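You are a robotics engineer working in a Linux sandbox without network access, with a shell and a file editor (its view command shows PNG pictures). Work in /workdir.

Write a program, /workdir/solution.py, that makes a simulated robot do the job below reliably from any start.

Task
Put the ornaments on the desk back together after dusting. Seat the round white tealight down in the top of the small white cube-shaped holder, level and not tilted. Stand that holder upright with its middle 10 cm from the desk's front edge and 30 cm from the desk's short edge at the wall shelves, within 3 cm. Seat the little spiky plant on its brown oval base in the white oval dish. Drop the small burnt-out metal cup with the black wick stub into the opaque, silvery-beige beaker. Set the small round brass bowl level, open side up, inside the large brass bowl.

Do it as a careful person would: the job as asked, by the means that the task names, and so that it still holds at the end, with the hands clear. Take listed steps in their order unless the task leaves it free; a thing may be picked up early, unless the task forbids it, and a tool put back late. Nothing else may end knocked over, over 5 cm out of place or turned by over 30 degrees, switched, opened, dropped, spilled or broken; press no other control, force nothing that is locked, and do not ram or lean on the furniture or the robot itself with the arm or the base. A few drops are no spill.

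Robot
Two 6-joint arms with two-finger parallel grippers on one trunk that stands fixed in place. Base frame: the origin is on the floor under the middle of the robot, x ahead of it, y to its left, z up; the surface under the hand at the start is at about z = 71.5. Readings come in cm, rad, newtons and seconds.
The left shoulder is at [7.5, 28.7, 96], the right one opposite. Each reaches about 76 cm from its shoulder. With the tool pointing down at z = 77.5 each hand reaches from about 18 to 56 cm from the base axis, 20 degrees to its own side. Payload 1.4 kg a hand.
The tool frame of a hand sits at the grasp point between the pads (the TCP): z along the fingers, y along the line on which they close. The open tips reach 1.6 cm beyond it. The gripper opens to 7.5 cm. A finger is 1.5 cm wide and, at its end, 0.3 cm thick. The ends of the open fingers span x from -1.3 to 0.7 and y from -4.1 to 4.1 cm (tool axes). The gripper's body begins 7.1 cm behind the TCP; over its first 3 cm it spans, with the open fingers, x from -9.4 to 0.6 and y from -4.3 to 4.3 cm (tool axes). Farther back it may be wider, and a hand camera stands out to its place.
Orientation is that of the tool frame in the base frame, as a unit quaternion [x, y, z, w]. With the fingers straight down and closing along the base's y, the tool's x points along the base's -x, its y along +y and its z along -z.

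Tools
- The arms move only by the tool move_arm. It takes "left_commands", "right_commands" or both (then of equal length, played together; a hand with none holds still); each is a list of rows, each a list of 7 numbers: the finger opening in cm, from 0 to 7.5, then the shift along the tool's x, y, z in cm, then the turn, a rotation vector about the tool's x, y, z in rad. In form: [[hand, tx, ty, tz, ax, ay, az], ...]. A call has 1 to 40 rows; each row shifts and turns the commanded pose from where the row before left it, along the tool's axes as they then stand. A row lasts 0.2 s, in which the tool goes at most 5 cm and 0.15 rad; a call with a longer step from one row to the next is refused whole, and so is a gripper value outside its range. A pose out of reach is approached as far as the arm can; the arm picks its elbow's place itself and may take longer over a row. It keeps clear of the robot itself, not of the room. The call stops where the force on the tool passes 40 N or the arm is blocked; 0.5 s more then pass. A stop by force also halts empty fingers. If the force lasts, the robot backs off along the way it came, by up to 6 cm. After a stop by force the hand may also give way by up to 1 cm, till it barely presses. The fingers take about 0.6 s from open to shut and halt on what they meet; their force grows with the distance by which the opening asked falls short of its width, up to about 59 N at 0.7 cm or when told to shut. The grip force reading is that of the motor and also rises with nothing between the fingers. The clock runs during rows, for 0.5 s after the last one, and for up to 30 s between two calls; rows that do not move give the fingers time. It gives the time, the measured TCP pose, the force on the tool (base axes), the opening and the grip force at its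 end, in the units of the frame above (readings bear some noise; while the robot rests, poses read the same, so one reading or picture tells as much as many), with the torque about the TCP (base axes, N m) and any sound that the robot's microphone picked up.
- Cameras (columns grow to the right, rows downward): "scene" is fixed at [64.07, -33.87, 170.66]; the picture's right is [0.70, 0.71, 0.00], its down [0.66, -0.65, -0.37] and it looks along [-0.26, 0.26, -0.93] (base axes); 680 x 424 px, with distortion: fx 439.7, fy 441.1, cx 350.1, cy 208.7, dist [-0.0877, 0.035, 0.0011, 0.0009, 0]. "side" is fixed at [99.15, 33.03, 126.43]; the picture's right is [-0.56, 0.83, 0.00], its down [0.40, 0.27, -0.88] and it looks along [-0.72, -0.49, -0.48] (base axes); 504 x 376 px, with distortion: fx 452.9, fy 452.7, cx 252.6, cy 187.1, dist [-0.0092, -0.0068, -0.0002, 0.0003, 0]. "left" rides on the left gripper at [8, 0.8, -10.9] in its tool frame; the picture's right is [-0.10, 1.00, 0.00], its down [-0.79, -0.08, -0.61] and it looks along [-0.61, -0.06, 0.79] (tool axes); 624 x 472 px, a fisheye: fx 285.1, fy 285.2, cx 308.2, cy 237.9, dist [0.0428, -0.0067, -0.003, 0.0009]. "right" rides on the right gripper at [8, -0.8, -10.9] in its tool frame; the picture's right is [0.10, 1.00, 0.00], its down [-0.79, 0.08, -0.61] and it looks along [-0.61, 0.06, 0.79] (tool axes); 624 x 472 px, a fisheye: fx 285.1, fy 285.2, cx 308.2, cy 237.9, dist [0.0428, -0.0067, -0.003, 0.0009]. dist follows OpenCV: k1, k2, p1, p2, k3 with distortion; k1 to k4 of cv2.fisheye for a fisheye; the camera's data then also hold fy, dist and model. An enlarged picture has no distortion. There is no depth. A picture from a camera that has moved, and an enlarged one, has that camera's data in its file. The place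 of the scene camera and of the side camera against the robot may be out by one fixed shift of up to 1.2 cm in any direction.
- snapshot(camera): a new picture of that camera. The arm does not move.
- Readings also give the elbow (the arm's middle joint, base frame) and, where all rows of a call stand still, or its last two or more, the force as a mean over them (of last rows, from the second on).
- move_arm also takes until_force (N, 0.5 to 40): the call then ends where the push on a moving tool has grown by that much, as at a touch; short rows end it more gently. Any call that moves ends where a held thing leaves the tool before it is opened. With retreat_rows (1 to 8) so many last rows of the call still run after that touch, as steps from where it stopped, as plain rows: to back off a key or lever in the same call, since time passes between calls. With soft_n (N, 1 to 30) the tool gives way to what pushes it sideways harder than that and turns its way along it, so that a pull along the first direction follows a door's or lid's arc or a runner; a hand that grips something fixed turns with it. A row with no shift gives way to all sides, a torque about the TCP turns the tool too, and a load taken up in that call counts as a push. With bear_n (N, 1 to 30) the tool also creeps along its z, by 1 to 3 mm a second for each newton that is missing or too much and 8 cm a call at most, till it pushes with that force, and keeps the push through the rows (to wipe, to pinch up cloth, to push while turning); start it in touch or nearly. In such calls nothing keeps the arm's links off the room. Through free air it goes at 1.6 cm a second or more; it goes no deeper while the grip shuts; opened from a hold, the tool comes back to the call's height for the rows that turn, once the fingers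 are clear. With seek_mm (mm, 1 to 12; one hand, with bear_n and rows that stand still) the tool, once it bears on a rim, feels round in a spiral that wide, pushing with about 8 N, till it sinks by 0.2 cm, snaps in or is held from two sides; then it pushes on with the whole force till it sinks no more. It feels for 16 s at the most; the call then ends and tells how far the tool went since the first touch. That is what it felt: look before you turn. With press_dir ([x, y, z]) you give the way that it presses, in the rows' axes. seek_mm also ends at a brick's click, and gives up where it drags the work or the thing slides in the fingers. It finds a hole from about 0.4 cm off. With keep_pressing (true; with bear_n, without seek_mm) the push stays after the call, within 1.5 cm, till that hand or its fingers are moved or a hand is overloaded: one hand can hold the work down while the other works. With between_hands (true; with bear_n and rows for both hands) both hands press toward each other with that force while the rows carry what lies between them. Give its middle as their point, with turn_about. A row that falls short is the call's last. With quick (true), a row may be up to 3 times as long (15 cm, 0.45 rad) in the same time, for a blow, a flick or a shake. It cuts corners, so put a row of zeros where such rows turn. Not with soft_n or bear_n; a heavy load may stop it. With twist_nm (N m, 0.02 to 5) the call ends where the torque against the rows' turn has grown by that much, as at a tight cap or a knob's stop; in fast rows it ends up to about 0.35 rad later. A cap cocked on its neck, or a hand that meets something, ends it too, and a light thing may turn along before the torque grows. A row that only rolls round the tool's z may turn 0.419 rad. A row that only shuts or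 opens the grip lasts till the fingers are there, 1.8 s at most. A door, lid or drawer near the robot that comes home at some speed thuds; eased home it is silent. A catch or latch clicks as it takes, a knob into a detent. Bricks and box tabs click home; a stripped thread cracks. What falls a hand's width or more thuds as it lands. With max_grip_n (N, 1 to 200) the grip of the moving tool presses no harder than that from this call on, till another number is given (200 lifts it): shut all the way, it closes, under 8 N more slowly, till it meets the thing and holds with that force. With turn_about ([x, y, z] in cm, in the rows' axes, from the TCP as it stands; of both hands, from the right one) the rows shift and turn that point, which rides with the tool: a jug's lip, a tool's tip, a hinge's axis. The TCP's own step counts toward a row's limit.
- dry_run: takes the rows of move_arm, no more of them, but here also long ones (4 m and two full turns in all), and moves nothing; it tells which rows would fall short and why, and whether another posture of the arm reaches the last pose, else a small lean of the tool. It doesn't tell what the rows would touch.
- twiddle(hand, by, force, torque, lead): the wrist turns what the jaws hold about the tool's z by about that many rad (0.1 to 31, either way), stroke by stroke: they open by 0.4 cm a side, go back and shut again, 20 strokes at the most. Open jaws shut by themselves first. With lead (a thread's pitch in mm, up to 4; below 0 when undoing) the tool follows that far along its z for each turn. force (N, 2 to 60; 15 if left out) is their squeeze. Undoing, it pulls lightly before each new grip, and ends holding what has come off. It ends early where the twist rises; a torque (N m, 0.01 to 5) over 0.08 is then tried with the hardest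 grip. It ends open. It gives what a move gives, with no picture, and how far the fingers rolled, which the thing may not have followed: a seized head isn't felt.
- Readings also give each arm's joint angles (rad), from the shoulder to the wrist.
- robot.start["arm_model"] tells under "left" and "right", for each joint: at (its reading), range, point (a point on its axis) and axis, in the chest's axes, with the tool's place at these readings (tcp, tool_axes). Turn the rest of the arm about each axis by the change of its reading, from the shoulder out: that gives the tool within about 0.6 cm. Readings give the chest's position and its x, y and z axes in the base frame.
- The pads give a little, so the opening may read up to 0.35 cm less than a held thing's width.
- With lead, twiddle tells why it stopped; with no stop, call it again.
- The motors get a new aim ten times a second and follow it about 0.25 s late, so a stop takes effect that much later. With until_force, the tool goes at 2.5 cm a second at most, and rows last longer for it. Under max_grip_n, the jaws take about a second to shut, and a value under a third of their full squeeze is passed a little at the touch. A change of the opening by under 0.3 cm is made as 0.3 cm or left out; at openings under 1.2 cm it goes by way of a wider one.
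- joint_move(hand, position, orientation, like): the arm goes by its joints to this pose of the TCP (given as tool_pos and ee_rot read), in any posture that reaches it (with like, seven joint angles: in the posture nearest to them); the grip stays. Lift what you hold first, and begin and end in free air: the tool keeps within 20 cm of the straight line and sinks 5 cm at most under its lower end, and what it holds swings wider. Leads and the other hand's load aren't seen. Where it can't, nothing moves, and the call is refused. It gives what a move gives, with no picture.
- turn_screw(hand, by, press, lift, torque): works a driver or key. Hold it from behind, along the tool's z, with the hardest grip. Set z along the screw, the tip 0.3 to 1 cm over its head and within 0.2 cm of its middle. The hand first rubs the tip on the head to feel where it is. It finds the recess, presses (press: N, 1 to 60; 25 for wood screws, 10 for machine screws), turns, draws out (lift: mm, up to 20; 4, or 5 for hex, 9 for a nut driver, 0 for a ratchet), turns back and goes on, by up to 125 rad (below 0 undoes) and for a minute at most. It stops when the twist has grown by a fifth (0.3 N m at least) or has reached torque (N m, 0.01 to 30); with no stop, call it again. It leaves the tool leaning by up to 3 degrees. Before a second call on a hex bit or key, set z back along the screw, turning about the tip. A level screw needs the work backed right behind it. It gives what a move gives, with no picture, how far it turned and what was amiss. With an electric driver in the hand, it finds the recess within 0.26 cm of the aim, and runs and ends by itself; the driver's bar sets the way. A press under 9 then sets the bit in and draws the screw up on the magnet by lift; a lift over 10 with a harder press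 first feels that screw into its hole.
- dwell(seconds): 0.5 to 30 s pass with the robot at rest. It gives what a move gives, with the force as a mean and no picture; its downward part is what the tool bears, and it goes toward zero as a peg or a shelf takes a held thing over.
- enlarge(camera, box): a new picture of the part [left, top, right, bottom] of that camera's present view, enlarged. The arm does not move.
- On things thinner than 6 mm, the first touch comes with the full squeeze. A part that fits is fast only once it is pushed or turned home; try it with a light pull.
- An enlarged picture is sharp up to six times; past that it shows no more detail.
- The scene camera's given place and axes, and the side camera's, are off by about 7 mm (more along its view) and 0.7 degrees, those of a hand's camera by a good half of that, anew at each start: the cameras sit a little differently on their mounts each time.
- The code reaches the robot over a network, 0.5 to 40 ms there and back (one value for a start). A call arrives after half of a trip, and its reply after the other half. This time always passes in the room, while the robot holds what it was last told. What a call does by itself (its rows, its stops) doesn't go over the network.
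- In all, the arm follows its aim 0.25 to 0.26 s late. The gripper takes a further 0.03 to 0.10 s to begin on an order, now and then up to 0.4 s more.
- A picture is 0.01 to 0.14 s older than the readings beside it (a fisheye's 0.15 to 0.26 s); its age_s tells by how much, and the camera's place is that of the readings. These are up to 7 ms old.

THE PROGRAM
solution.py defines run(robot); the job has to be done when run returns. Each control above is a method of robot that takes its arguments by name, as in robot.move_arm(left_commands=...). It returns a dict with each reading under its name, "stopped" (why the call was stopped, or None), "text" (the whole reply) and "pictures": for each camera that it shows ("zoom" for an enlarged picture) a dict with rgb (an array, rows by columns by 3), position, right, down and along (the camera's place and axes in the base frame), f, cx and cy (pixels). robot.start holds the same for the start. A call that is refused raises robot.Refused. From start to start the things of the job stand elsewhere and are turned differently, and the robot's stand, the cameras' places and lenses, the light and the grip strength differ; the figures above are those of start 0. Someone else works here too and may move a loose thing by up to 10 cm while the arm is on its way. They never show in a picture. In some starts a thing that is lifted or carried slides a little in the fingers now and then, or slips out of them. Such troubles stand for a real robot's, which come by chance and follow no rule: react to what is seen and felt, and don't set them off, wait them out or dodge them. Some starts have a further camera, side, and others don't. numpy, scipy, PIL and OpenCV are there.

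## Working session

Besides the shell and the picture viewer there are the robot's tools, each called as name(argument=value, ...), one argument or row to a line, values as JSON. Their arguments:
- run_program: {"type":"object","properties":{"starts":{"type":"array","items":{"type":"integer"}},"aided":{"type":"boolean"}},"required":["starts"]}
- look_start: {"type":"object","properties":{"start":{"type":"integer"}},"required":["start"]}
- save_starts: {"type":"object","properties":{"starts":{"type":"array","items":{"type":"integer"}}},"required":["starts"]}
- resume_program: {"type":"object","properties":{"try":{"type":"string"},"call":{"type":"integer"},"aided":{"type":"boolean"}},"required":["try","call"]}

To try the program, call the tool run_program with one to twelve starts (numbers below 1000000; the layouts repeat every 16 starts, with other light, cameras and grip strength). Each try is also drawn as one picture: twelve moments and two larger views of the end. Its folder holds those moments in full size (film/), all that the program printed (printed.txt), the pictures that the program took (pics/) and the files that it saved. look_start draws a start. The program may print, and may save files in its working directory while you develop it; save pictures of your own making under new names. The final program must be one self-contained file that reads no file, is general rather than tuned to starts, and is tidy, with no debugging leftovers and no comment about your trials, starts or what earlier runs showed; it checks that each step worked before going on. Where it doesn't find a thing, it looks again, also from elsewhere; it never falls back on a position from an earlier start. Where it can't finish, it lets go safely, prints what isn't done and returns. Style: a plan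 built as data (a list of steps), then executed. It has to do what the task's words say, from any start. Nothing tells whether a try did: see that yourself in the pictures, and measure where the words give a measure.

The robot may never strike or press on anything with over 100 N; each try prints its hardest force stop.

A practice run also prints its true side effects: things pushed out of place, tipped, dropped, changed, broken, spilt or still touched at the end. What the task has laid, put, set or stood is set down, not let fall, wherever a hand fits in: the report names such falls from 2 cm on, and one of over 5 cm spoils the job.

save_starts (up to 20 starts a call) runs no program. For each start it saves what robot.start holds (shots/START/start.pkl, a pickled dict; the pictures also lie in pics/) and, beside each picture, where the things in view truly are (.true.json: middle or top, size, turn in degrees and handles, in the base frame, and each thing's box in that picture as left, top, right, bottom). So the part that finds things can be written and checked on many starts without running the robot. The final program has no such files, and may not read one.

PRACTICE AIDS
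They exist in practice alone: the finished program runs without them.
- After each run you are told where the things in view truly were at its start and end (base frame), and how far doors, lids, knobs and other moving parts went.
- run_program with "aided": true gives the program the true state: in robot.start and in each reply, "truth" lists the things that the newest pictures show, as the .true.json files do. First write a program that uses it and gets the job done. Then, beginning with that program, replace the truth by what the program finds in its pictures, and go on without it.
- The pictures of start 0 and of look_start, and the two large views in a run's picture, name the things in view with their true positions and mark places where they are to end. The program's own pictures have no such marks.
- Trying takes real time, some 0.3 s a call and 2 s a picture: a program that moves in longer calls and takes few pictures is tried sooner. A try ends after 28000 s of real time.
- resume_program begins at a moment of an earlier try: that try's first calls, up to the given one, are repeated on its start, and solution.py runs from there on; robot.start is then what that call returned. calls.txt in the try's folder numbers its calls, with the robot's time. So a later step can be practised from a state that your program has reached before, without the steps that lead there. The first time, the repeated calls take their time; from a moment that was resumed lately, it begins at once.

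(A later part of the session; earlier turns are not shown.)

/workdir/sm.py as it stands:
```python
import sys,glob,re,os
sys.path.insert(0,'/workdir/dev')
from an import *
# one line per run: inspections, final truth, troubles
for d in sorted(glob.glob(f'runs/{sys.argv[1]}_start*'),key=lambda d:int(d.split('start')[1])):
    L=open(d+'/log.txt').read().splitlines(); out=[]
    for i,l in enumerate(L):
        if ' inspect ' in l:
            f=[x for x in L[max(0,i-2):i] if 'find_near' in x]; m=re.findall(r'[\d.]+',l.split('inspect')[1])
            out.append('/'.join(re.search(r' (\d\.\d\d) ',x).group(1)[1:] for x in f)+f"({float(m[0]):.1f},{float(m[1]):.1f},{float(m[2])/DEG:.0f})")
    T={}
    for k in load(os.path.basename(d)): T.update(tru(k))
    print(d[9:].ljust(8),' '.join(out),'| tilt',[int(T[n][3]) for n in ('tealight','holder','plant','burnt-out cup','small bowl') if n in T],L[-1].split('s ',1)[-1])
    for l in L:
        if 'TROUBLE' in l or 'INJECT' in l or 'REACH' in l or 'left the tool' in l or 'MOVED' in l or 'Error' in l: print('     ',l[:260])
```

run_program(
  starts=[57,58,59,60,61,51],
  aided=true,
)

```text
start 57: the program ran to its end; ended at 945 s after 598 calls; force stops 0; side effects: none; picture: runs/016_start57/film.png
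truly, at the start (base frame, cm): tealight middle [36.0, 4.9, 72.3], turned 128.0 degrees; tealight holder top [34.5, -6.8, 75.3], turned 98.0 degrees; tealight holder middle [34.5, -6.8, 74.5], turned 98.0 degrees; air plant middle [36.0, 14.5, 77.2], turned 36.0 degrees; white dish top [51.3, 21.8, 72.1], turned -90.0 degrees; spent tealight middle [31.0, -15.6, 72.3], turned -149.0 degrees; candle glass middle [52.7, -7.9, 76.2], turned 129.0 degrees; small metal bowl middle [36.2, -30.2, 74.2], turned -161.0 degrees; metal bowl top [58.0, -29.0, 71.9], turned -90.0 degrees; oval dish middle [51.3, 21.8, 74.3], turned -90.0 degrees; large metal bowl middle [58.0, -29.0, 75.2], turned -90.0 degrees
truly, at the end (base frame, cm): tealight middle [38.8, 5.4, 76.1], turned 173.0 degrees; tealight holder top [38.9, 5.2, 75.3], turned 135.0 degrees; tealight holder middle [38.9, 5.2, 74.5], turned 135.0 degrees; desk top [71.5, -40.0, 71.5], turned -90.0 degrees; air plant middle [52.0, 6.1, 74.4], turned -13.0 degrees; white dish top [51.3, 21.8, 72.1], turned -90.0 degrees; spent tealight middle [52.7, -8.0, 73.1], turned -81.0 degrees; candle glass middle [52.7, -7.9, 76.2], turned 129.0 degrees; small metal bowl middle [58.8, -29.1, 74.6], turned -119.0 degrees; metal bowl top [58.0, -29.0, 71.9], turned -90.0 degrees
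truly, parts that move: timer dial turns from 0 (shut) to 270 (open) degrees: 0 at the start, 0 to 0 on the way, 0 at the end; start key slides from 0 (shut) to 2 (open) mm: -0 at the start, -0 to -0 on the way, -0 at the end
Setback: the tealight has left the hand
Setback: the left arm stopped on its way (the held thing left the tool)
Setback: the left arm stopped on its way (the held thing left the tool)
Setback: the right hand's view does not match the map
Setback: no hand has room and reach for the plant
Setback: the plant is not found
Setback: the plant is not found
Setback: the plant is still missing
Setback: the burnt-out cup has left the hand
Setback: the hand stays 2.9 cm from its aim
Setback: the plant is still missing
Setback: the plant is still missing
Not done: seat the plant in the oval dish

start 58: the program ran to its end; ended at 849 s after 563 calls; force stops 0; side effects: air plant on the floor; picture: runs/016_start58/film.png
truly, at the start (base frame, cm): tealight middle [36.7, 9.3, 72.3], turned 54.0 degrees; tealight holder top [31.5, -11.9, 75.3], turned -174.0 degrees; tealight holder middle [31.5, -11.9, 74.5], turned -174.0 degrees; desk top [71.5, -35.0, 71.5], turned -90.0 degrees; air plant middle [32.9, 29.2, 77.2], turned -110.0 degrees; white dish top [50.1, 28.4, 72.1], turned -107.0 degrees; spent tealight middle [39.2, -14.0, 72.3], turned -150.0 degrees; candle glass middle [48.3, -1.7, 76.2], turned 94.0 degrees; small metal bowl middle [36.0, -34.4, 74.2], turned 86.0 degrees; metal bowl top [58.0, -24.0, 71.9], turned -90.0 degrees; large metal bowl middle [58.0, -24.0, 75.2], turned -90.0 degrees; oval dish middle [50.1, 28.4, 74.3], turned -107.0 degrees
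truly, at the end (base frame, cm): tealight middle [38.7, 10.1, 76.1], turned -12.0 degrees; tealight holder top [38.7, 10.0, 75.3], turned 60.0 degrees; tealight holder middle [38.7, 10.0, 74.5], turned 60.0 degrees; desk top [71.5, -35.0, 71.5], turned -90.0 degrees; air plant middle [29.0, 69.8, 2.9], turned -132.0 degrees; white dish top [50.1, 28.4, 72.1], turned -107.0 degrees; spent tealight middle [48.6, -1.1, 73.1], turned -61.0 degrees; candle glass middle [48.3, -1.7, 76.2], turned 94.0 degrees; small metal bowl middle [62.8, -20.6, 74.6], turned 170.0 degrees; metal bowl top [61.9, -20.9, 71.9], turned -85.0 degrees; timer dial middle [40.4, -76.6, 75.9], turned to 0.0 degrees (shut 0.0, open 270.0)
truly, parts that move: timer dial turns from 0 (shut) to 270 (open) degrees: 0 at the start, 0 to 0 on the way, 0 at the end; start key slides from 0 (shut) to 2 (open) mm: -0 at the start, -0 to -0 on the way, -0 at the end; left pedal turns from 0 (shut) to 360 (open) degrees: -0 at the start, -0 to -0 on the way, -0 at the end
Setback: the left arm stopped on its way (the held thing left the tool)
Setback: the left arm stopped on its way (the held thing left the tool)
Setback: the left arm stopped on its way (the held thing left the tool)
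Setback: the plant is not found
Setback: the plant is not found
Setback: the plant is still missing
Setback: the plant is still missing
Setback: the plant is still missing
Setback: the right arm stopped on its way (the held thing left the tool)
Setback: the plant is still missing
Setback: the right arm stopped on its way (the held thing left the tool)
Setback: the fingers close to 0.0 cm, which is not the small bowl
Setback: the small bowl is not where it was
Setback: the plant is still missing
Not done: seat the plant in the oval dish

start 59: the program ran to its end; ended at 594 s after 393 calls; force stops 0; side effects: metal bowl was dropped, not set down; small metal bowl was let fall 9 cm into its place; picture: runs/016_start59/film.png
truly, at the start (base frame, cm): tealight middle [37.7, 6.6, 72.3], turned 36.0 degrees; tealight holder top [39.4, -0.9, 75.3], turned 63.0 degrees; tealight holder middle [39.4, -0.9, 74.5], turned 63.0 degrees; desk top [76.5, -35.0, 71.5], turned -90.0 degrees; air plant middle [38.1, 30.1, 77.2], turned -115.0 degrees; white dish top [55.0, 20.0, 72.1], turned -90.0 degrees; spent tealight middle [36.1, -9.3, 72.3], turned 79.0 degrees; candle glass middle [50.1, -4.0, 76.2], turned 91.0 degrees; small metal bowl middle [42.5, -24.0, 74.2], turned -90.0 degrees; metal bowl top [63.0, -24.0, 71.9], turned -90.0 degrees; oval dish middle [55.0, 20.0, 74.3], turned -90.0 degrees; large metal bowl middle [63.0, -24.0, 75.2], turned -90.0 degrees
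truly, at the end (base frame, cm): tealight middle [44.4, 10.5, 76.1], turned 131.0 degrees; tealight holder top [44.3, 10.5, 75.3], turned -149.0 degrees; tealight holder middle [44.3, 10.5, 74.5], turned -149.0 degrees; desk top [76.5, -35.0, 71.5], turned -90.0 degrees; air plant middle [55.1, 20.1, 77.8], turned -87.0 degrees; spent tealight middle [49.9, -4.0, 73.1], turned 28.0 degrees; candle glass middle [50.1, -4.0, 76.2], turned 91.0 degrees; small metal bowl middle [62.7, -23.7, 74.6], turned -178.0 degrees; metal bowl top [63.2, -24.0, 71.9], turned -89.0 degrees
truly, parts that move: timer dial turns from 0 (shut) to 270 (open) degrees: 0 at the start, 0 to 0 on the way, 0 at the end
Setback: the left arm stopped on its way (the held thing left the tool)
Setback: the plant has left the hand
Setback: the burnt-out cup is not where it was
Setback: the burnt-out cup has left the hand
Setback: no hand has room and reach for the burnt-out cup
Setback: no hand has room and reach for the burnt-out cup
Setback: no hand has room and reach for the burnt-out cup
Setback: no hand has room and reach for the burnt-out cup
Setback: no hand has room and reach for the burnt-out cup
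Setback: the right arm stopped on its way (the held thing left the tool)
All done.

start 60: the program ran to its end; ended at 863 s after 557 calls; force stops 0; side effects: none; picture: runs/016_start60/film.png
truly, at the start (base frame, cm): tealight middle [36.4, 7.8, 72.3], turned -77.0 degrees; tealight holder top [39.5, -7.9, 75.3], turned 143.0 degrees; tealight holder middle [39.5, -7.9, 74.5], turned 143.0 degrees; desk top [71.5, -40.0, 71.5], turned -90.0 degrees; air plant middle [34.8, 19.1, 77.2], turned -78.0 degrees; white dish top [51.3, 23.1, 72.1], turned 97.0 degrees; spent tealight middle [30.9, -15.6, 72.3], turned 164.0 degrees; candle glass middle [52.5, -2.9, 76.2], turned 87.0 degrees; small metal bowl middle [37.5, -29.0, 74.2], turned -90.0 degrees; metal bowl top [58.0, -29.0, 71.9], turned -90.0 degrees; large metal bowl middle [58.0, -29.0, 75.2], turned -90.0 degrees; oval dish middle [51.3, 23.1, 74.3], turned 97.0 degrees; massage ball middle [66.0, -6.0, 75.2], turned -90.0 degrees
truly, at the end (base frame, cm): tealight middle [39.0, 5.1, 76.1], turned 49.0 degrees; tealight holder top [39.0, 5.1, 75.3], turned -120.0 degrees; tealight holder middle [39.0, 5.1, 74.5], turned -120.0 degrees; desk top [71.5, -40.0, 71.5], turned -90.0 degrees; air plant middle [50.8, 23.0, 77.8], turned -87.0 degrees; spent tealight middle [39.1, 5.1, 77.8], turned -133.0 degrees; candle glass middle [52.5, -2.9, 76.2], turned 87.0 degrees; small metal bowl middle [58.7, -29.0, 74.6], turned -112.0 degrees; metal bowl top [58.2, -29.0, 71.9], turned -90.0 degrees
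truly, parts that move: timer dial turns from 0 (shut) to 270 (open) degrees: 0 at the start, 0 to 0 on the way, 0 at the end; start key slides from 0 (shut) to 2 (open) mm: -0 at the start, -0 to -0 on the way, -0 at the end
Setback: the tealight has left the hand
Setback: the right arm stopped on its way (the held thing left the tool)
Setback: the small bowl is not where it was
Setback: the right arm stopped on its way (the held thing left the tool)
Setback: the burnt-out cup is not found
Setback: the right arm stopped on its way (the held thing left the tool)
All done.

start 61: the program ran to its end; ended at 793 s after 473 calls; force stops 0; side effects: none; picture: runs/016_start61/film.png
truly, at the start (base frame, cm): tealight middle [43.8, -4.3, 72.3], turned 103.0 degrees; tealight holder top [37.3, 6.5, 75.3], turned 90.0 degrees; tealight holder middle [37.3, 6.5, 74.5], turned 90.0 degrees; desk top [76.5, -35.0, 71.5], turned -90.0 degrees; air plant middle [42.0, 27.2, 77.2], turned -141.0 degrees; white dish top [55.0, 20.0, 72.1], turned -90.0 degrees; spent tealight middle [36.6, -3.3, 72.3], turned -5.0 degrees; candle glass middle [56.1, 1.0, 76.2], turned -76.0 degrees; small metal bowl middle [42.5, -24.0, 74.2], turned -90.0 degrees; metal bowl top [63.0, -24.0, 71.9], turned -90.0 degrees; oval dish middle [55.0, 20.0, 74.3], turned -90.0 degrees
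truly, at the end (base frame, cm): tealight middle [44.4, 9.6, 76.1], turned 77.0 degrees; tealight holder top [44.5, 9.7, 75.3], turned 120.0 degrees; tealight holder middle [44.5, 9.7, 74.5], turned 120.0 degrees; desk top [76.5, -35.0, 71.5], turned -90.0 degrees; air plant middle [57.4, 20.8, 76.9], turned -104.0 degrees; spent tealight middle [55.9, 0.9, 73.1], turned 40.0 degrees; candle glass middle [56.1, 1.0, 76.2], turned -76.0 degrees; small metal bowl middle [64.1, -23.9, 74.6], turned -110.0 degrees; metal bowl top [63.4, -24.0, 71.9], turned -90.0 degrees; timer dial middle [45.5, -76.5, 75.9], turned to 0.0 degrees (shut 0.0, open 270.0)
truly, parts that move: timer dial turns from 0 (shut) to 270 (open) degrees: 0 at the start, 0 to 0 on the way, 0 at the end
Setback: the right arm stopped on its way (the held thing left the tool)
Setback: the left arm stopped on its way (the held thing left the tool)
Setback: the left arm stopped on its way (the held thing left the tool)
Setback: the plant is not found
Setback: the plant is not found
Setback: the plant is still missing
Setback: the plant is still missing
Setback: the plant is still missing
Setback: the left arm stopped on its way (the held thing left the tool)
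Setback: the plant is still missing
Setback: the right arm stopped on its way (the held thing left the tool)
Setback: the plant is still missing
Not done: seat the plant in the oval dish

start 51: the program ran to its end; ended at 612 s after 382 calls; force stops 0; side effects: metal bowl was dropped, not set down; small metal bowl was let fall 10 cm into its place; picture: runs/016_start51/film.png
truly, at the start (base frame, cm): tealight middle [32.1, 4.7, 72.3], turned -150.0 degrees; tealight holder top [37.1, -4.9, 75.3], turned -97.0 degrees; tealight holder middle [37.1, -4.9, 74.5], turned -97.0 degrees; desk top [71.5, -35.0, 71.5], turned -90.0 degrees; air plant middle [36.8, 20.9, 77.2], turned 154.0 degrees; white dish top [50.0, 20.0, 72.1], turned -90.0 degrees; spent tealight middle [31.1, -11.4, 72.3], turned -161.0 degrees; candle glass middle [49.9, -3.0, 76.2], turned -80.0 degrees; small metal bowl middle [35.2, -23.5, 74.2], turned -84.0 degrees; metal bowl top [58.0, -24.0, 71.9], turned -90.0 degrees; oval dish middle [50.0, 20.0, 74.3], turned -90.0 degrees; large metal bowl middle [58.0, -24.0, 75.2], turned -90.0 degrees
truly, at the end (base frame, cm): tealight middle [39.0, 10.4, 76.1], turned 161.0 degrees; tealight holder top [39.0, 10.4, 75.3], turned 150.0 degrees; tealight holder middle [39.0, 10.4, 74.5], turned 150.0 degrees; desk top [71.5, -35.0, 71.5], turned -90.0 degrees; air plant middle [49.8, 19.9, 77.8], turned -90.0 degrees; white dish top [50.0, 20.0, 72.1], turned -90.0 degrees; spent tealight middle [49.8, -3.0, 73.1], turned -88.0 degrees; candle glass middle [49.9, -3.0, 76.2], turned -80.0 degrees; small metal bowl middle [56.9, -24.0, 74.6], turned -41.0 degrees; metal bowl top [58.0, -24.0, 71.9], turned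 -90.0 degrees; timer dial middle [40.4, -76.6, 75.9], turned to 0.0 degrees (shut 0.0, open 270.0); stretch timer middle [40.0, -80.0, 73.3], turned -90.0 degrees
truly, parts that move: timer dial turns from 0 (shut) to 270 (open) degrees: 0 at the start, 0 to 0 on the way, 0 at the end
Setback: the right arm stopped on its way (the held thing left the tool)
Setback: the left arm stopped on its way (the held thing left the tool)
Setback: the plant has left the hand
Setback: the burnt-out cup has left the hand
Setback: the right arm stopped on its way (the held thing left the tool)
All done.
```

```bash
cd /workdir; python sm.py 016 | grep -v "still missing" | cut -c1-210; cat lg.sh
```

```text
start51  .98(0.3,0.2,1) .69/.98(0.5,0.0,0) .68(0.4,0.0,1) .97(0.1,0.1,0) | tilt [0, 0, 0, 0, 0] real 1078.01 cpu 149.78
      #40 69s INJECT tealight 14 40 [36.52  1.25 82.91]
      #40 69s TROUBLE the right arm stopped on its way (the held thing left the tool)
      #120 204s INJECT holder 9 16 [41.37 10.07 79.63]
      #120 204s TROUBLE the left arm stopped on its way (the held thing left the tool)
         m197 l n=4 g=0.0 d=[0. 0. 0.] pos=[36.7, 21.05, 79.44] F=[3.7, -0.8, -0.8] gap=2.18 gf=0.0 stopped in row 1 (left hand): the held thing left the tool; the commanded pose is now the measured one  
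      #197 332s INJECT plant 3 9 [39.39 22.23 79.54]
      #197 332s TROUBLE the plant has left the hand
      #276 455s INJECT burnt-out cup 4 9 [ 33.28 -10.59  76.1 ]
      #276 455s TROUBLE the burnt-out cup has left the hand
      #359 582s INJECT small bowl 11 19 [ 53.01 -22.88  90.08]
      #359 582s TROUBLE the right arm stopped on its way (the held thing left the tool)
start57  .00(0.1,0.2,5) .65/.94(0.3,0.0,0) .99(0.2,0.1,1) .99(0.6,0.0,1) | tilt [0, 0, 77, 0, 0] real 1731.42 cpu 245.87
      #35 58s INJECT tealight 4 9 [37.52  4.92 75.94]
      #35 58s TROUBLE the tealight has left the hand
      #112 181s INJECT holder 5 14 [38.99  3.73 79.25]
      #112 181s TROUBLE the left arm stopped on its way (the held thing left the tool)
      #185 312s INJECT plant 14 45 [43.29 17.77 84.37]
      #185 312s TROUBLE the left arm stopped on its way (the held thing left the tool)
      #246 399s TROUBLE the right hand's view does not match the map
      #287 458s TROUBLE no hand has room and reach for the plant
         m290 r n=21 g=7.5 d=[-12.78 -44.63 -11.12] pos=[30.43, -40.17, 100.9] F=[3.3, -1.5, 2.0] gap=7.5 gf=0.1  REACH ['row 11 (row 11: joint 4 at its end (1 is at the shoulder); short by 1.2 cm and 0.0 rad)'
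      #358 574s TROUBLE the plant is not found
      #427 688s TROUBLE the plant is not found
      #460 739s INJECT burnt-out cup 4 9 [ 32.07 -15.96  76.1 ]
      #460 739s TROUBLE the burnt-out cup has left the hand
         m477 r n=7 g=7.5 d=[ 1.61 -0.23  2.53] pos=[29.7, -14.18, 80.91] F=[-0.6, 1.1, 0.9] gap=7.46 gf=0.2  REACH ["row 2 (row 2: the arm would meet the robot's body; short by 0.6 cm and 0.0 rad)"][0.749, 0.1
         m480 r n=7 g=5.8 d=[ 1.81 -0.23  2.62] pos=[29.53, -14.16, 80.63] F=[1.5, 1.5, 2.0] gap=5.87 gf=0.1  REACH ["row 1 (row 1: the arm would meet the robot's body; short by 0.8 cm and 0.0 rad)"][0.752, 0.1
         m483 r n=6 g=5.8 d=[ 1.6  -0.08  2.46] pos=[29.53, -14.21, 80.61] F=[0.1, 1.3, 1.3] gap=5.87 gf=0.1  REACH ["row 1 (row 1: the arm would meet the robot's body; short by 0.9 cm and 0.0 rad)"][0.75, 0.17
         m486 r n=6 g=5.8 d=[ 1.6  -0.07  2.47] pos=[29.54, -14.21, 80.6] F=[0.2, 0.9, 0.9] gap=5.87 gf=0.1  REACH ["row 1 (row 1: the arm would meet the robot's body; short by 1.0 cm and 0.0 rad)"][0.75, 0.178
         m489 r n=6 g=5.8 d=[ 1.58 -0.05  2.47] pos=[29.53, -14.22, 80.59] F=[0.8, 0.3, 0.7] gap=5.87 gf=0.0  REACH ["row 1 (row 1: the arm would meet the robot's body; short by 1.0 cm and 0.0 rad)"][0.75, 0.17
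         m492 r n=6 g=5.8 d=[ 1.59 -0.04  2.48] pos=[29.52, -14.23, 80.58] F=[0.3, 0.8, 0.8] gap=5.87 gf=0.2  REACH ["row 1 (row 1: the arm would meet the robot's body; short by 1.0 cm and 0.0 rad)"][0.75, 0.17
         m495 r n=6 g=5.8 d=[ 1.59 -0.04  2.48] pos=[29.51, -14.23, 80.58] F=[1.0, 1.5, 0.5] gap=5.87 gf=0.1  REACH ["row 1 (row 1: the arm would meet the robot's body; short by 1.0 cm and 0.0 rad)"][0.75, 0.17
      #497 785s TROUBLE the hand stays 2.9 cm from its aim
      #568 899s INJECT small bowl 4 9 [ 34.46 -23.61  79.33]
start58  .96(0.2,0.2,1) .70/.95(0.2,0.0,0) .98(0.8,0.1,1) | tilt [0, 0, 77, 0, 0] real 1697.00 cpu 232.90
      #32 59s INJECT tealight 20 34 [32.35 -5.65 83.39]
      #32 59s TROUBLE the left arm stopped on its way (the held thing left the tool)
      #54 96s MOVED the tealight was moved
      #135 212s INJECT holder 8 27 [34.2  -0.64 79.54]
      #135 212s TROUBLE the left arm stopped on its way (the held thing left the tool)
      #218 352s INJECT plant 19 36 [44.34 29.9  85.86]
      #218 352s TROUBLE the left arm stopped on its way (the held thing left the tool)
      #286 447s TROUBLE the plant is not found
      #353 544s TROUBLE the plant is not found
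      #407 618s INJECT burnt-out cup 13 20 [47.9  -1.12 87.89]
      #407 618s TROUBLE the right arm stopped on its way (the held thing left the tool)
      #456 690s INJECT small bowl 8 19 [ 46.37 -22.78  89.33]
      #456 690s TROUBLE the right arm stopped on its way (the held thing left the tool)
      #474 718s MOVED the small bowl was moved
      #488 739s TROUBLE the fingers close to 0.0 cm, which is not the small bowl
      #503 764s TROUBLE the small bowl is not where it was
start59  .95(0.4,0.1,5) .69/.99(0.6,0.0,0) .68(0.4,0.1,1) .95(0.1,0.2,1) | tilt [0, 0, 0, 0, 0] real 1163.26 cpu 173.68
      #32 54s INJECT tealight 10 41 [37.34  4.53 82.84]
      #32 54s TROUBLE the left arm stopped on its way (the held thing left the tool)
      #117 183s INJECT holder 5 9 [37.84  0.49 77.85]
      #157 250s INJECT plant 5 9 [36.9  30.61 79.4 ]
      #157 250s TROUBLE the plant has left the hand
      #223 352s TROUBLE the burnt-out cup is not where it was
      #253 401s INJECT burnt-out cup 5 9 [ 39.16 -14.05  74.64]
      #253 401s TROUBLE the burnt-out cup has left the hand
      #268 426s TROUBLE no hand has room and reach for the burnt-out cup
      #278 434s TROUBLE no hand has room and reach for the burnt-out cup
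      #285 434s TROUBLE no hand has room and reach for the burnt-out cup
      #292 434s TROUBLE no hand has room and reach for the burnt-out cup
      #299 434s TROUBLE no hand has room and reach for the burnt-out cup
      #325 496s INJECT small bowl 7 18 [ 51.29 -26.72  89.15]
      #325 496s TROUBLE the right arm stopped on its way (the held thing left the tool)
start60  .91(0.1,0.3,3) .60/.93(0.2,0.0,0) .56(0.4,0.5,3) .47(0.1,0.1,1) .98(0.5,0.1,2) | tilt [0, 0, 0, 180, 0] real 1725.75 cpu 210.44
      #29 50s INJECT tealight 4 9 [36.    7.28 75.45]
      #29 50s TROUBLE the tealight has left the hand
         m113 r n=13 g=0.0 d=[ 3.18 12.66 -0.92] pos=[39.27, 3.3, 82.19] F=[1.9, 1.6, 0.9] gap=2.99 gf=0.0 stopped in row 10 (right hand): the held thing left the tool; the commanded pose is now the measured on
      #114 177s INJECT holder 10 16 [39.34  2.94 82.34]
      #114 177s TROUBLE the right arm stopped on its way (the held thing left the tool)
      #191 307s INJECT plant 3 9 [34.07 19.8  78.17]
      #192 307s TROUBLE the small bowl is not where it was
      #277 449s INJECT burnt-out cup 11 22 [48.3  -6.27 86.28]
      #277 449s TROUBLE the right arm stopped on its way (the held thing left the tool)
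      #440 685s TROUBLE the burnt-out cup is not found
      #502 779s INJECT small bowl 4 18 [ 42.52 -24.97  88.5 ]
      #502 779s TROUBLE the right arm stopped on its way (the held thing left the tool)
start61  .95(0.1,0.2,4) .79/.99(0.3,0.0,0) .89(0.0,0.1,2) .98(0.8,0.1,2) | tilt [0, 0, 55, 0, 0] real 1553.59 cpu 208.17
      #28 55s INJECT tealight 6 14 [38.96  6.59 83.88]
      #28 55s TROUBLE the right arm stopped on its way (the held thing left the tool)
      #101 187s INJECT holder 6 12 [46.37 10.2  81.  ]
      #101 187s TROUBLE the left arm stopped on its way (the held thing left the tool)
      #172 319s INJECT plant 9 16 [56.45 20.04 87.48]
      #172 319s TROUBLE the left arm stopped on its way (the held thing left the tool)
      #237 414s TROUBLE the plant is not found
      #301 510s TROUBLE the plant is not found
      #342 579s INJECT burnt-out cup 4 9 [36.77 -1.63 84.44]
      #342 579s TROUBLE the left arm stopped on its way (the held thing left the tool)
      #415 705s INJECT small bowl 6 19 [ 49.37 -21.05  89.06]
      #415 705s TROUBLE the right arm stopped on its way (the held thing left the tool)
#!/bin/bash
# lg.sh run pattern before after
grep -v "survey\|drift" runs/$1/log.txt | sed -E 's/ gf=.*  *$//; s/ yaw -?[0-9]+//' | grep -B${3:-10} -A${4:-0} -- "$2" | cut -c1-${5:-150}
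```

```bash
cd /workdir; echo == 60; grep -v "drift\|^   m\|locate\|close_in\| load " runs/016_start60/log.txt | grep -v "survey \(large\|small\|dish\|beaker\|plant\)" | sed -n '/#191/,$p' | cut -c1-120 | head -70; ./lg.sh 016_start60 "#192.*TROUBLE" 5 0 220
```

```text
== 60
#191 307s INJECT plant 3 9 [34.07 19.8  78.17]
#192 307s find_near small bowl 0.00 None
#192 307s TROUBLE the small bowl is not where it was
#201 322s set_down [-0.69  0.23 -0.59]
#203 324s set_down [-1.03  0.13 -0.18]
#213 334s survey holder 0.91 [39.01  4.86 71.5 ] yaw 60 tilt 0.0
#213 334s survey burnt-out cup 0.84 [ 30.88 -16.21  71.5 ] yaw 0 tilt 0.0
#213 334s survey tealight 0.44 [40.62  8.1  71.5 ] yaw -0 tilt 0.0
#213 334s grip left 4 7.46
#213 334s grip left 4 7.46
#240 385s set_down [ 0.18  0.2  -0.2 ]
#246 396s find_near plant 0.56 [50.65 23.16 72.55] yaw -87 tilt 2.6
#246 396s inspect [0.40 0.45 0.05]
#254 404s survey holder 0.92 [39.    4.85 71.5 ] yaw 60 tilt 0.0
#254 404s survey burnt-out cup 0.85 [ 30.87 -16.2   71.5 ] yaw 0 tilt 0.0
#254 404s survey tealight 0.42 [40.58  8.16 71.5 ] yaw -0 tilt 0.0
#254 404s grip right 4 7.19
#254 404s grip right 4 7.19
#277 449s INJECT burnt-out cup 11 22 [48.3  -6.27 86.28]
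#277 449s TROUBLE the right arm stopped on its way (the held thing left the tool)
#288 460s survey holder 0.92 [39.    4.85 71.5 ] yaw 150 tilt 0.0
#288 460s survey burnt-out cup 0.00 None
#288 460s survey tealight 0.95 [45.68 -6.2  71.5 ] yaw 0 tilt 0.0
#288 460s grip right 5 6.65
#288 460s grip right 5 6.65
#364 566s find_near tealight 0.47 [38.99  4.91 75.35] yaw 150 tilt 0.6
#364 566s inspect [0.06 0.05 0.01]
#372 572s survey holder 0.81 [38.99  4.86 71.5 ] yaw 150 tilt 0.0
#372 572s survey burnt-out cup 0.00 None
#372 572s survey tealight 0.34 [55.76  2.38 71.5 ] yaw 0 tilt 0.0
#376 586s find_near burnt-out cup 0.27 [52.54 -1.62 72.35] yaw -0 tilt 3.7
#380 590s find_near burnt-out cup 0.15 [52.95 -1.81 72.49] yaw 0 tilt 0.6
#384 594s find_near burnt-out cup 0.25 [54.79 -1.85 72.13] yaw -0 tilt 5.8
#388 598s find_near burnt-out cup 0.00 None
#393 609s find_near burnt-out cup 0.00 None
#397 614s find_near burnt-out cup 0.00 None
#401 618s find_near burnt-out cup 0.00 None
#406 632s find_near burnt-out cup 0.00 None
#410 636s find_near burnt-out cup 0.00 None
#414 641s find_near burnt-out cup 0.00 None
#418 646s find_near burnt-out cup 0.00 None
#423 659s find_near burnt-out cup 0.00 None
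#427 664s find_near burnt-out cup 0.00 None
#431 668s find_near burnt-out cup 0.00 None
#436 680s find_near burnt-out cup 0.00 None
#440 685s find_near burnt-out cup 0.00 None
#440 685s TROUBLE the burnt-out cup is not found
#450 694s survey holder 0.79 [39.    4.87 71.5 ] yaw 149 tilt 0.0
#450 694s survey burnt-out cup 0.00 None
#450 694s survey tealight 0.38 [65.91 -6.05 71.5 ] yaw 0 tilt 0.0
#454 707s find_near burnt-out cup 0.28 [52.77 -1.51 72.15] yaw -0 tilt 1.8
#458 711s find_near burnt-out cup 0.18 [52.9  -1.78 72.45] yaw 0 tilt 2.0
#462 716s find_near burnt-out cup 0.23 [54.64 -1.85 72.17] yaw -0 tilt 4.4
#466 720s find_near burnt-out cup 0.00 None
#471 731s find_near burnt-out cup 0.00 None
#475 736s find_near burnt-out cup 0.60 [50.74 -2.01 72.35] yaw -0 tilt 0.2
#483 742s survey holder 0.79 [38.99  4.87 71.5 ] yaw 60 tilt 0.0
#483 742s survey burnt-out cup 0.00 None
#483 742s survey tealight 0.34 [55.53  2.45 71.5 ] yaw 0 tilt 0.0
#483 742s grip right 3 7.47
#483 742s grip right 3 7.47
#502 779s INJECT small bowl 4 18 [ 42.52 -24.97  88.5 ]
#502 779s TROUBLE the right arm stopped on its way (the held thing left the tool)
#513 789s survey holder 0.80 [38.99  4.87 71.5 ] yaw 149 tilt 0.0
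#513 789s survey burnt-out cup 0.00 None
#513 789s survey tealight 0.41 [65.92 -6.06 71.5 ] yaw 0 tilt 0.0
#513 789s grip right 0 7.46
#513 789s grip right 0 7.46
#543 841s set_down [-0.16  0.01  0.15]
#549 855s find_near small bowl 0.98 [ 58.92 -29.3   71.83] yaw -30 tilt 2.0
   m190 l n=6 g=0.0 d=[-1.47  0.02 -2.62] pos=[34.23, 19.87, 77.44] F=[-0.7, 0.5, -2.5] gap=6.23
   m191 l n=4 g=0.0 d=[0. 0. 0.] pos=[34.26, 19.91, 77.54] F=[-1.0, 0.4, 0.8] gap=5.62
#191 307s INJECT plant 3 9 [34.07 19.8  78.17]
#192 307s locate [0.52 0.53 0.52 0.53 0.52 0.52] {large:0.39 small:0.16 dish:0.79}
#192 307s find_near small bowl 0.00 None
#192 307s TROUBLE the small bowl is not where it was
```

```bash
cd /workdir; echo == 58; ./lg.sh 016_start58 "#456.*INJECT" 0 42 170; grep "#46[0-9].*survey.*bowl\|#49[0-9].*survey.*bowl\|#5[01][0-9].*survey.*bowl" runs/016_start58/log.txt; echo == 59; grep "#2[256][0-9].*survey\|#22[0-9].*find" runs/016_start59/log.txt | grep "cup\|small\|holder\|beaker"
```

```text
== 58
#456 690s INJECT small bowl 8 19 [ 46.37 -22.78  89.33]
#456 690s TROUBLE the right arm stopped on its way (the held thing left the tool)
   m457 r n=3 g=0.0 d=[0. 0. 0.] pos=[46.76, -23.91, 89.25] F=[-4.4, -2.2, -0.1] gap=0.0
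   m458 r n=1 g=1.6 d=[0. 0. 0.] pos=[46.74, -23.85, 89.26] F=[0.0, 0.4, -0.8] gap=1.58
   m459 r n=9 g=1.6 d=[-0.68 -0.82 -5.28] pos=[45.63, -23.32, 93.52] F=[0.2, 0.5, -2.1] gap=1.58
   m460 r n=28 g=1.6 d=[ 23.35 -24.66  -7.2 ] pos=[17.71, -51.76, 102.16] F=[-0.7, 1.6, -1.1] gap=1.58
#467 701s grip right 0 7.46
#467 701s grip right 0 7.46
   m468 r n=1 g=7.5 d=[0. 0. 0.] pos=[17.73, -51.78, 102.16] F=[-0.3, -0.7, 0.2] gap=7.45
   m469 r n=16 g=7.5 d=[-4.87 20.53 18.94] pos=[39.19, -40.22, 87.35] F=[-3.2, 1.4, 1.2] gap=7.45
#470 712s locate [0.63 0.66 0.66 0.65] {large:0.76 small:0.41 beake:0.85}
   m471 r n=7 g=7.5 d=[-0.36 -0.76  2.99] pos=[40.29, -40.48, 84.62] F=[-0.6, -0.5, 1.5] gap=7.45
#472 715s locate [0.59 0.59 0.59 0.59] {large:0.73 small:0.33 beake:0.83}
   m473 r n=7 g=3.0 d=[ 0.91 -1.42  3.09] pos=[39.86, -40.43, 81.04] F=[2.6, -2.3, 1.2] gap=3.02
#474 718s locate [0.54 0.54 0.54 0.54 0.53 0.54] {large:0.67 small:0.25 beake:0.79}
#474 718s find_near small bowl 0.59 [ 59.2  -16.79  72.12] tilt 9.0
#474 718s MOVED the small bowl was moved
#474 718s grip right 0 6.91
   m475 r n=1 g=7.5 d=[0. 0. 0.] pos=[39.77, -40.4, 80.86] F=[0.2, 0.2, 1.3] gap=7.45
   m476 r n=7 g=7.5 d=[-0.78  2.02 -5.46] pos=[39.37, -40.16, 85.92] F=[0.2, 0.3, -2.1] gap=7.45
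   m477 r n=13 g=7.5 d=[-7.42 17.28  7.91] pos=[55.67, -27.88, 87.78] F=[-6.8, 0.9, -0.5] gap=7.45
#478 726s locate [0.61 0.81 0.81 0.81] {large:0.82}
   m479 r n=7 g=7.5 d=[ 1.34 -0.3   2.95] pos=[55.77, -26.73, 85.09] F=[0.4, -0.8, 1.4] gap=7.45
#480 728s locate [0.84 0.84 0.84 0.85] {large:0.86}
   m481 r n=7 g=7.5 d=[ 0.91 -1.36  2.53] pos=[55.57, -26.57, 82.11] F=[0.2, 0.5, 1.1] gap=7.45
#482 731s locate [0.84 0.84 0.84 0.84] {large:0.85}
   m483 r n=5 g=3.0 d=[ 0.48 -1.01  1.62] pos=[55.47, -26.49, 80.09] F=[-0.8, 0.4, 1.5] gap=2.99
#484 733s locate [0.83 0.82 0.83 0.82] {large:0.83}
#484 733s close_in 13 [-0.05 -0.24  0.09] 0.97
   m485 r n=7 g=3.0 d=[ 0.71 -0.16  3.22] pos=[55.7, -25.27, 76.99] F=[-2.4, 0.2, 1.8] gap=2.99
   m486 r n=4 g=3.0 d=[-0.12  0.15  0.53] pos=[55.96, -24.95, 76.54] F=[-5.0, 0.2, 2.0] gap=2.99
#487 738s locate [0.77 0.79 0.77 0.77] {large:0.82}
#487 738s close_in 13 [ 0.1   0.18 -0.06] 1.42
   m488 r n=1 g=0.0 d=[0. 0. 0.] pos=[56.11, -24.92, 76.6] F=[-2.7, 0.7, 2.0] gap=0.0
#488 739s TROUBLE the fingers close to 0.0 cm, which is not the small bowl
   m489 r n=1 g=1.6 d=[0. 0. 0.] pos=[56.1, -24.92, 76.6] F=[-4.1, 0.0, 1.2] gap=1.58
   m490 r n=12 g=1.6 d=[-2.14  3.17 -9.5 ] pos=[55.09, -26.36, 85.29] F=[0.5, 1.0, -1.9] gap=1.58
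   m491 r n=21 g=1.6 d=[  8.51 -36.48 -27.83] pos=[17.96, -52.11, 101.89] F=[-1.3, 2.6, -2.5] gap=1.58
#498 747s grip right 0 6.41
#498 747s grip right 0 6.41
   m499 r n=1 g=7.5 d=[0. 0. 0.] pos=[17.89, -52.11, 101.92] F=[-0.3, 1.3, -1.2] gap=7.49
   m500 r n=21 g=7.5 d=[-7.34 38.3  25.99] pos=[55.34, -26.8, 86.77] F=[-6.0, -0.1, -0.3] gap=7.49
#501 760s locate [0.54 0.53 0.53 0.53 0.53 0.53] {large:0.88 small:0.14 beake:0.81}
#467 701s survey large bowl 0.90 [ 57.85 -22.72  71.5 ] yaw -0 tilt 0.0
#467 701s survey small bowl 0.52 [ 43.5  -31.52  71.5 ] yaw -0 tilt 0.0
#498 747s survey large bowl 0.90 [ 57.85 -22.72  71.5 ] yaw -0 tilt 0.0
#498 747s survey small bowl 0.53 [ 43.5  -31.51  71.5 ] yaw -0 tilt 0.0
#513 772s survey large bowl 0.90 [ 57.85 -22.72  71.5 ] yaw -0 tilt 0.0
#513 772s survey small bowl 0.53 [ 43.49 -31.51  71.5 ] yaw -0 tilt 0.0
== 59
#223 352s find_near burnt-out cup 0.00 None
#264 414s survey small bowl 0.81 [ 41.9  -24.05  71.5 ] yaw 0 tilt 0.0
#264 414s survey beaker 0.75 [49.41 -3.7  71.5 ] yaw -0 tilt 0.0
#264 414s survey holder 0.93 [43.37 10.98 71.5 ] yaw -148 tilt 0.0
#264 414s survey burnt-out cup 0.00 None
```

```bash
cd /workdir; cat dev/t17.py; python dev/t17.py 016_start58:472 016_start58:474 016_start60:475:beaker "016_start60:364:holder" 016_start60:192 016_start59:268; ./lg.sh 016_start59 "#268.*TROUBLE" 12 0 170
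```

```text
from an import *
# overlays: args run:n[:thing] ...
ims=[]
for arg in sys.argv[1:]:
    run,n,*name=arg.split(':'); K=load(run); k=[q for q in K if q['n']<=int(n)][-1]; v=view_of(run,k); pl=dict(k['places'])
    for m,h in (k['arm']['load'] if k['arm'] else {}).items(): pl[m]=k['arm']['tool']@h
    if name:
        nm=[x for x in pl if x.startswith(name[0])][0]
        ims.append(crop(v,pl,pl[nm][:3,3]+UP,half=int(name[1]) if name[1:] else 150,size=480))
    else: ims.append(cv2.resize(draw(v,pl),(640,480)))
W=max(i.shape[1] for i in ims); ims=[cv2.copyMakeBorder(i,0,0,0,W-i.shape[1],0) for i in ims]
mont(ims,'pics/a.png',3 if W<500 else 2)
#253 401s INJECT burnt-out cup 5 9 [ 39.16 -14.05  74.64]
#253 401s TROUBLE the burnt-out cup has left the hand
   m254 l n=3 g=0.0 d=[0. 0. 0.] pos=[40.07, -14.64, 75.34] F=[0.2, 0.5, -2.2] gap=0.0
   m255 l n=1 g=5.0 d=[0. 0. 0.] pos=[40.1, -14.62, 75.36] F=[0.2, -0.9, -1.4] gap=4.94
   m256 l n=14 g=5.0 d=[-7.72 -0.06 -9.83] pos=[39.82, -14.07, 87.68] F=[-0.2, 1.3, -1.5] gap=4.94
   m257 l n=33 g=5.0 d=[ 17.03  46.95 -29.26] pos=[17.88, 51.97, 101.66] F=[-0.9, -3.5, -3.7] gap=4.94
   m265 r n=1 g=7.5 d=[0. 0. 0.] pos=[18.1, -52.02, 102.27] F=[0.5, 1.9, -1.2] gap=7.5
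   m266 r n=20 g=7.5 d=[13.36 38.13 12.09] pos=[43.87, -20.81, 91.14] F=[-4.5, -1.0, -0.9] gap=7.5
#267 426s locate [0.42 0.80 0.80 0.80] {desk:0.95 large:0.89 small:0.92 beake:0.63}
#268 426s find_near burnt-out cup 0.76 [ 40.08 -16.58  71.5 ] tilt 0.0
#268 426s grip None None -5.00
#268 426s grip None None -5.00
#268 426s TROUBLE no hand has room and reach for the burnt-out cup
```

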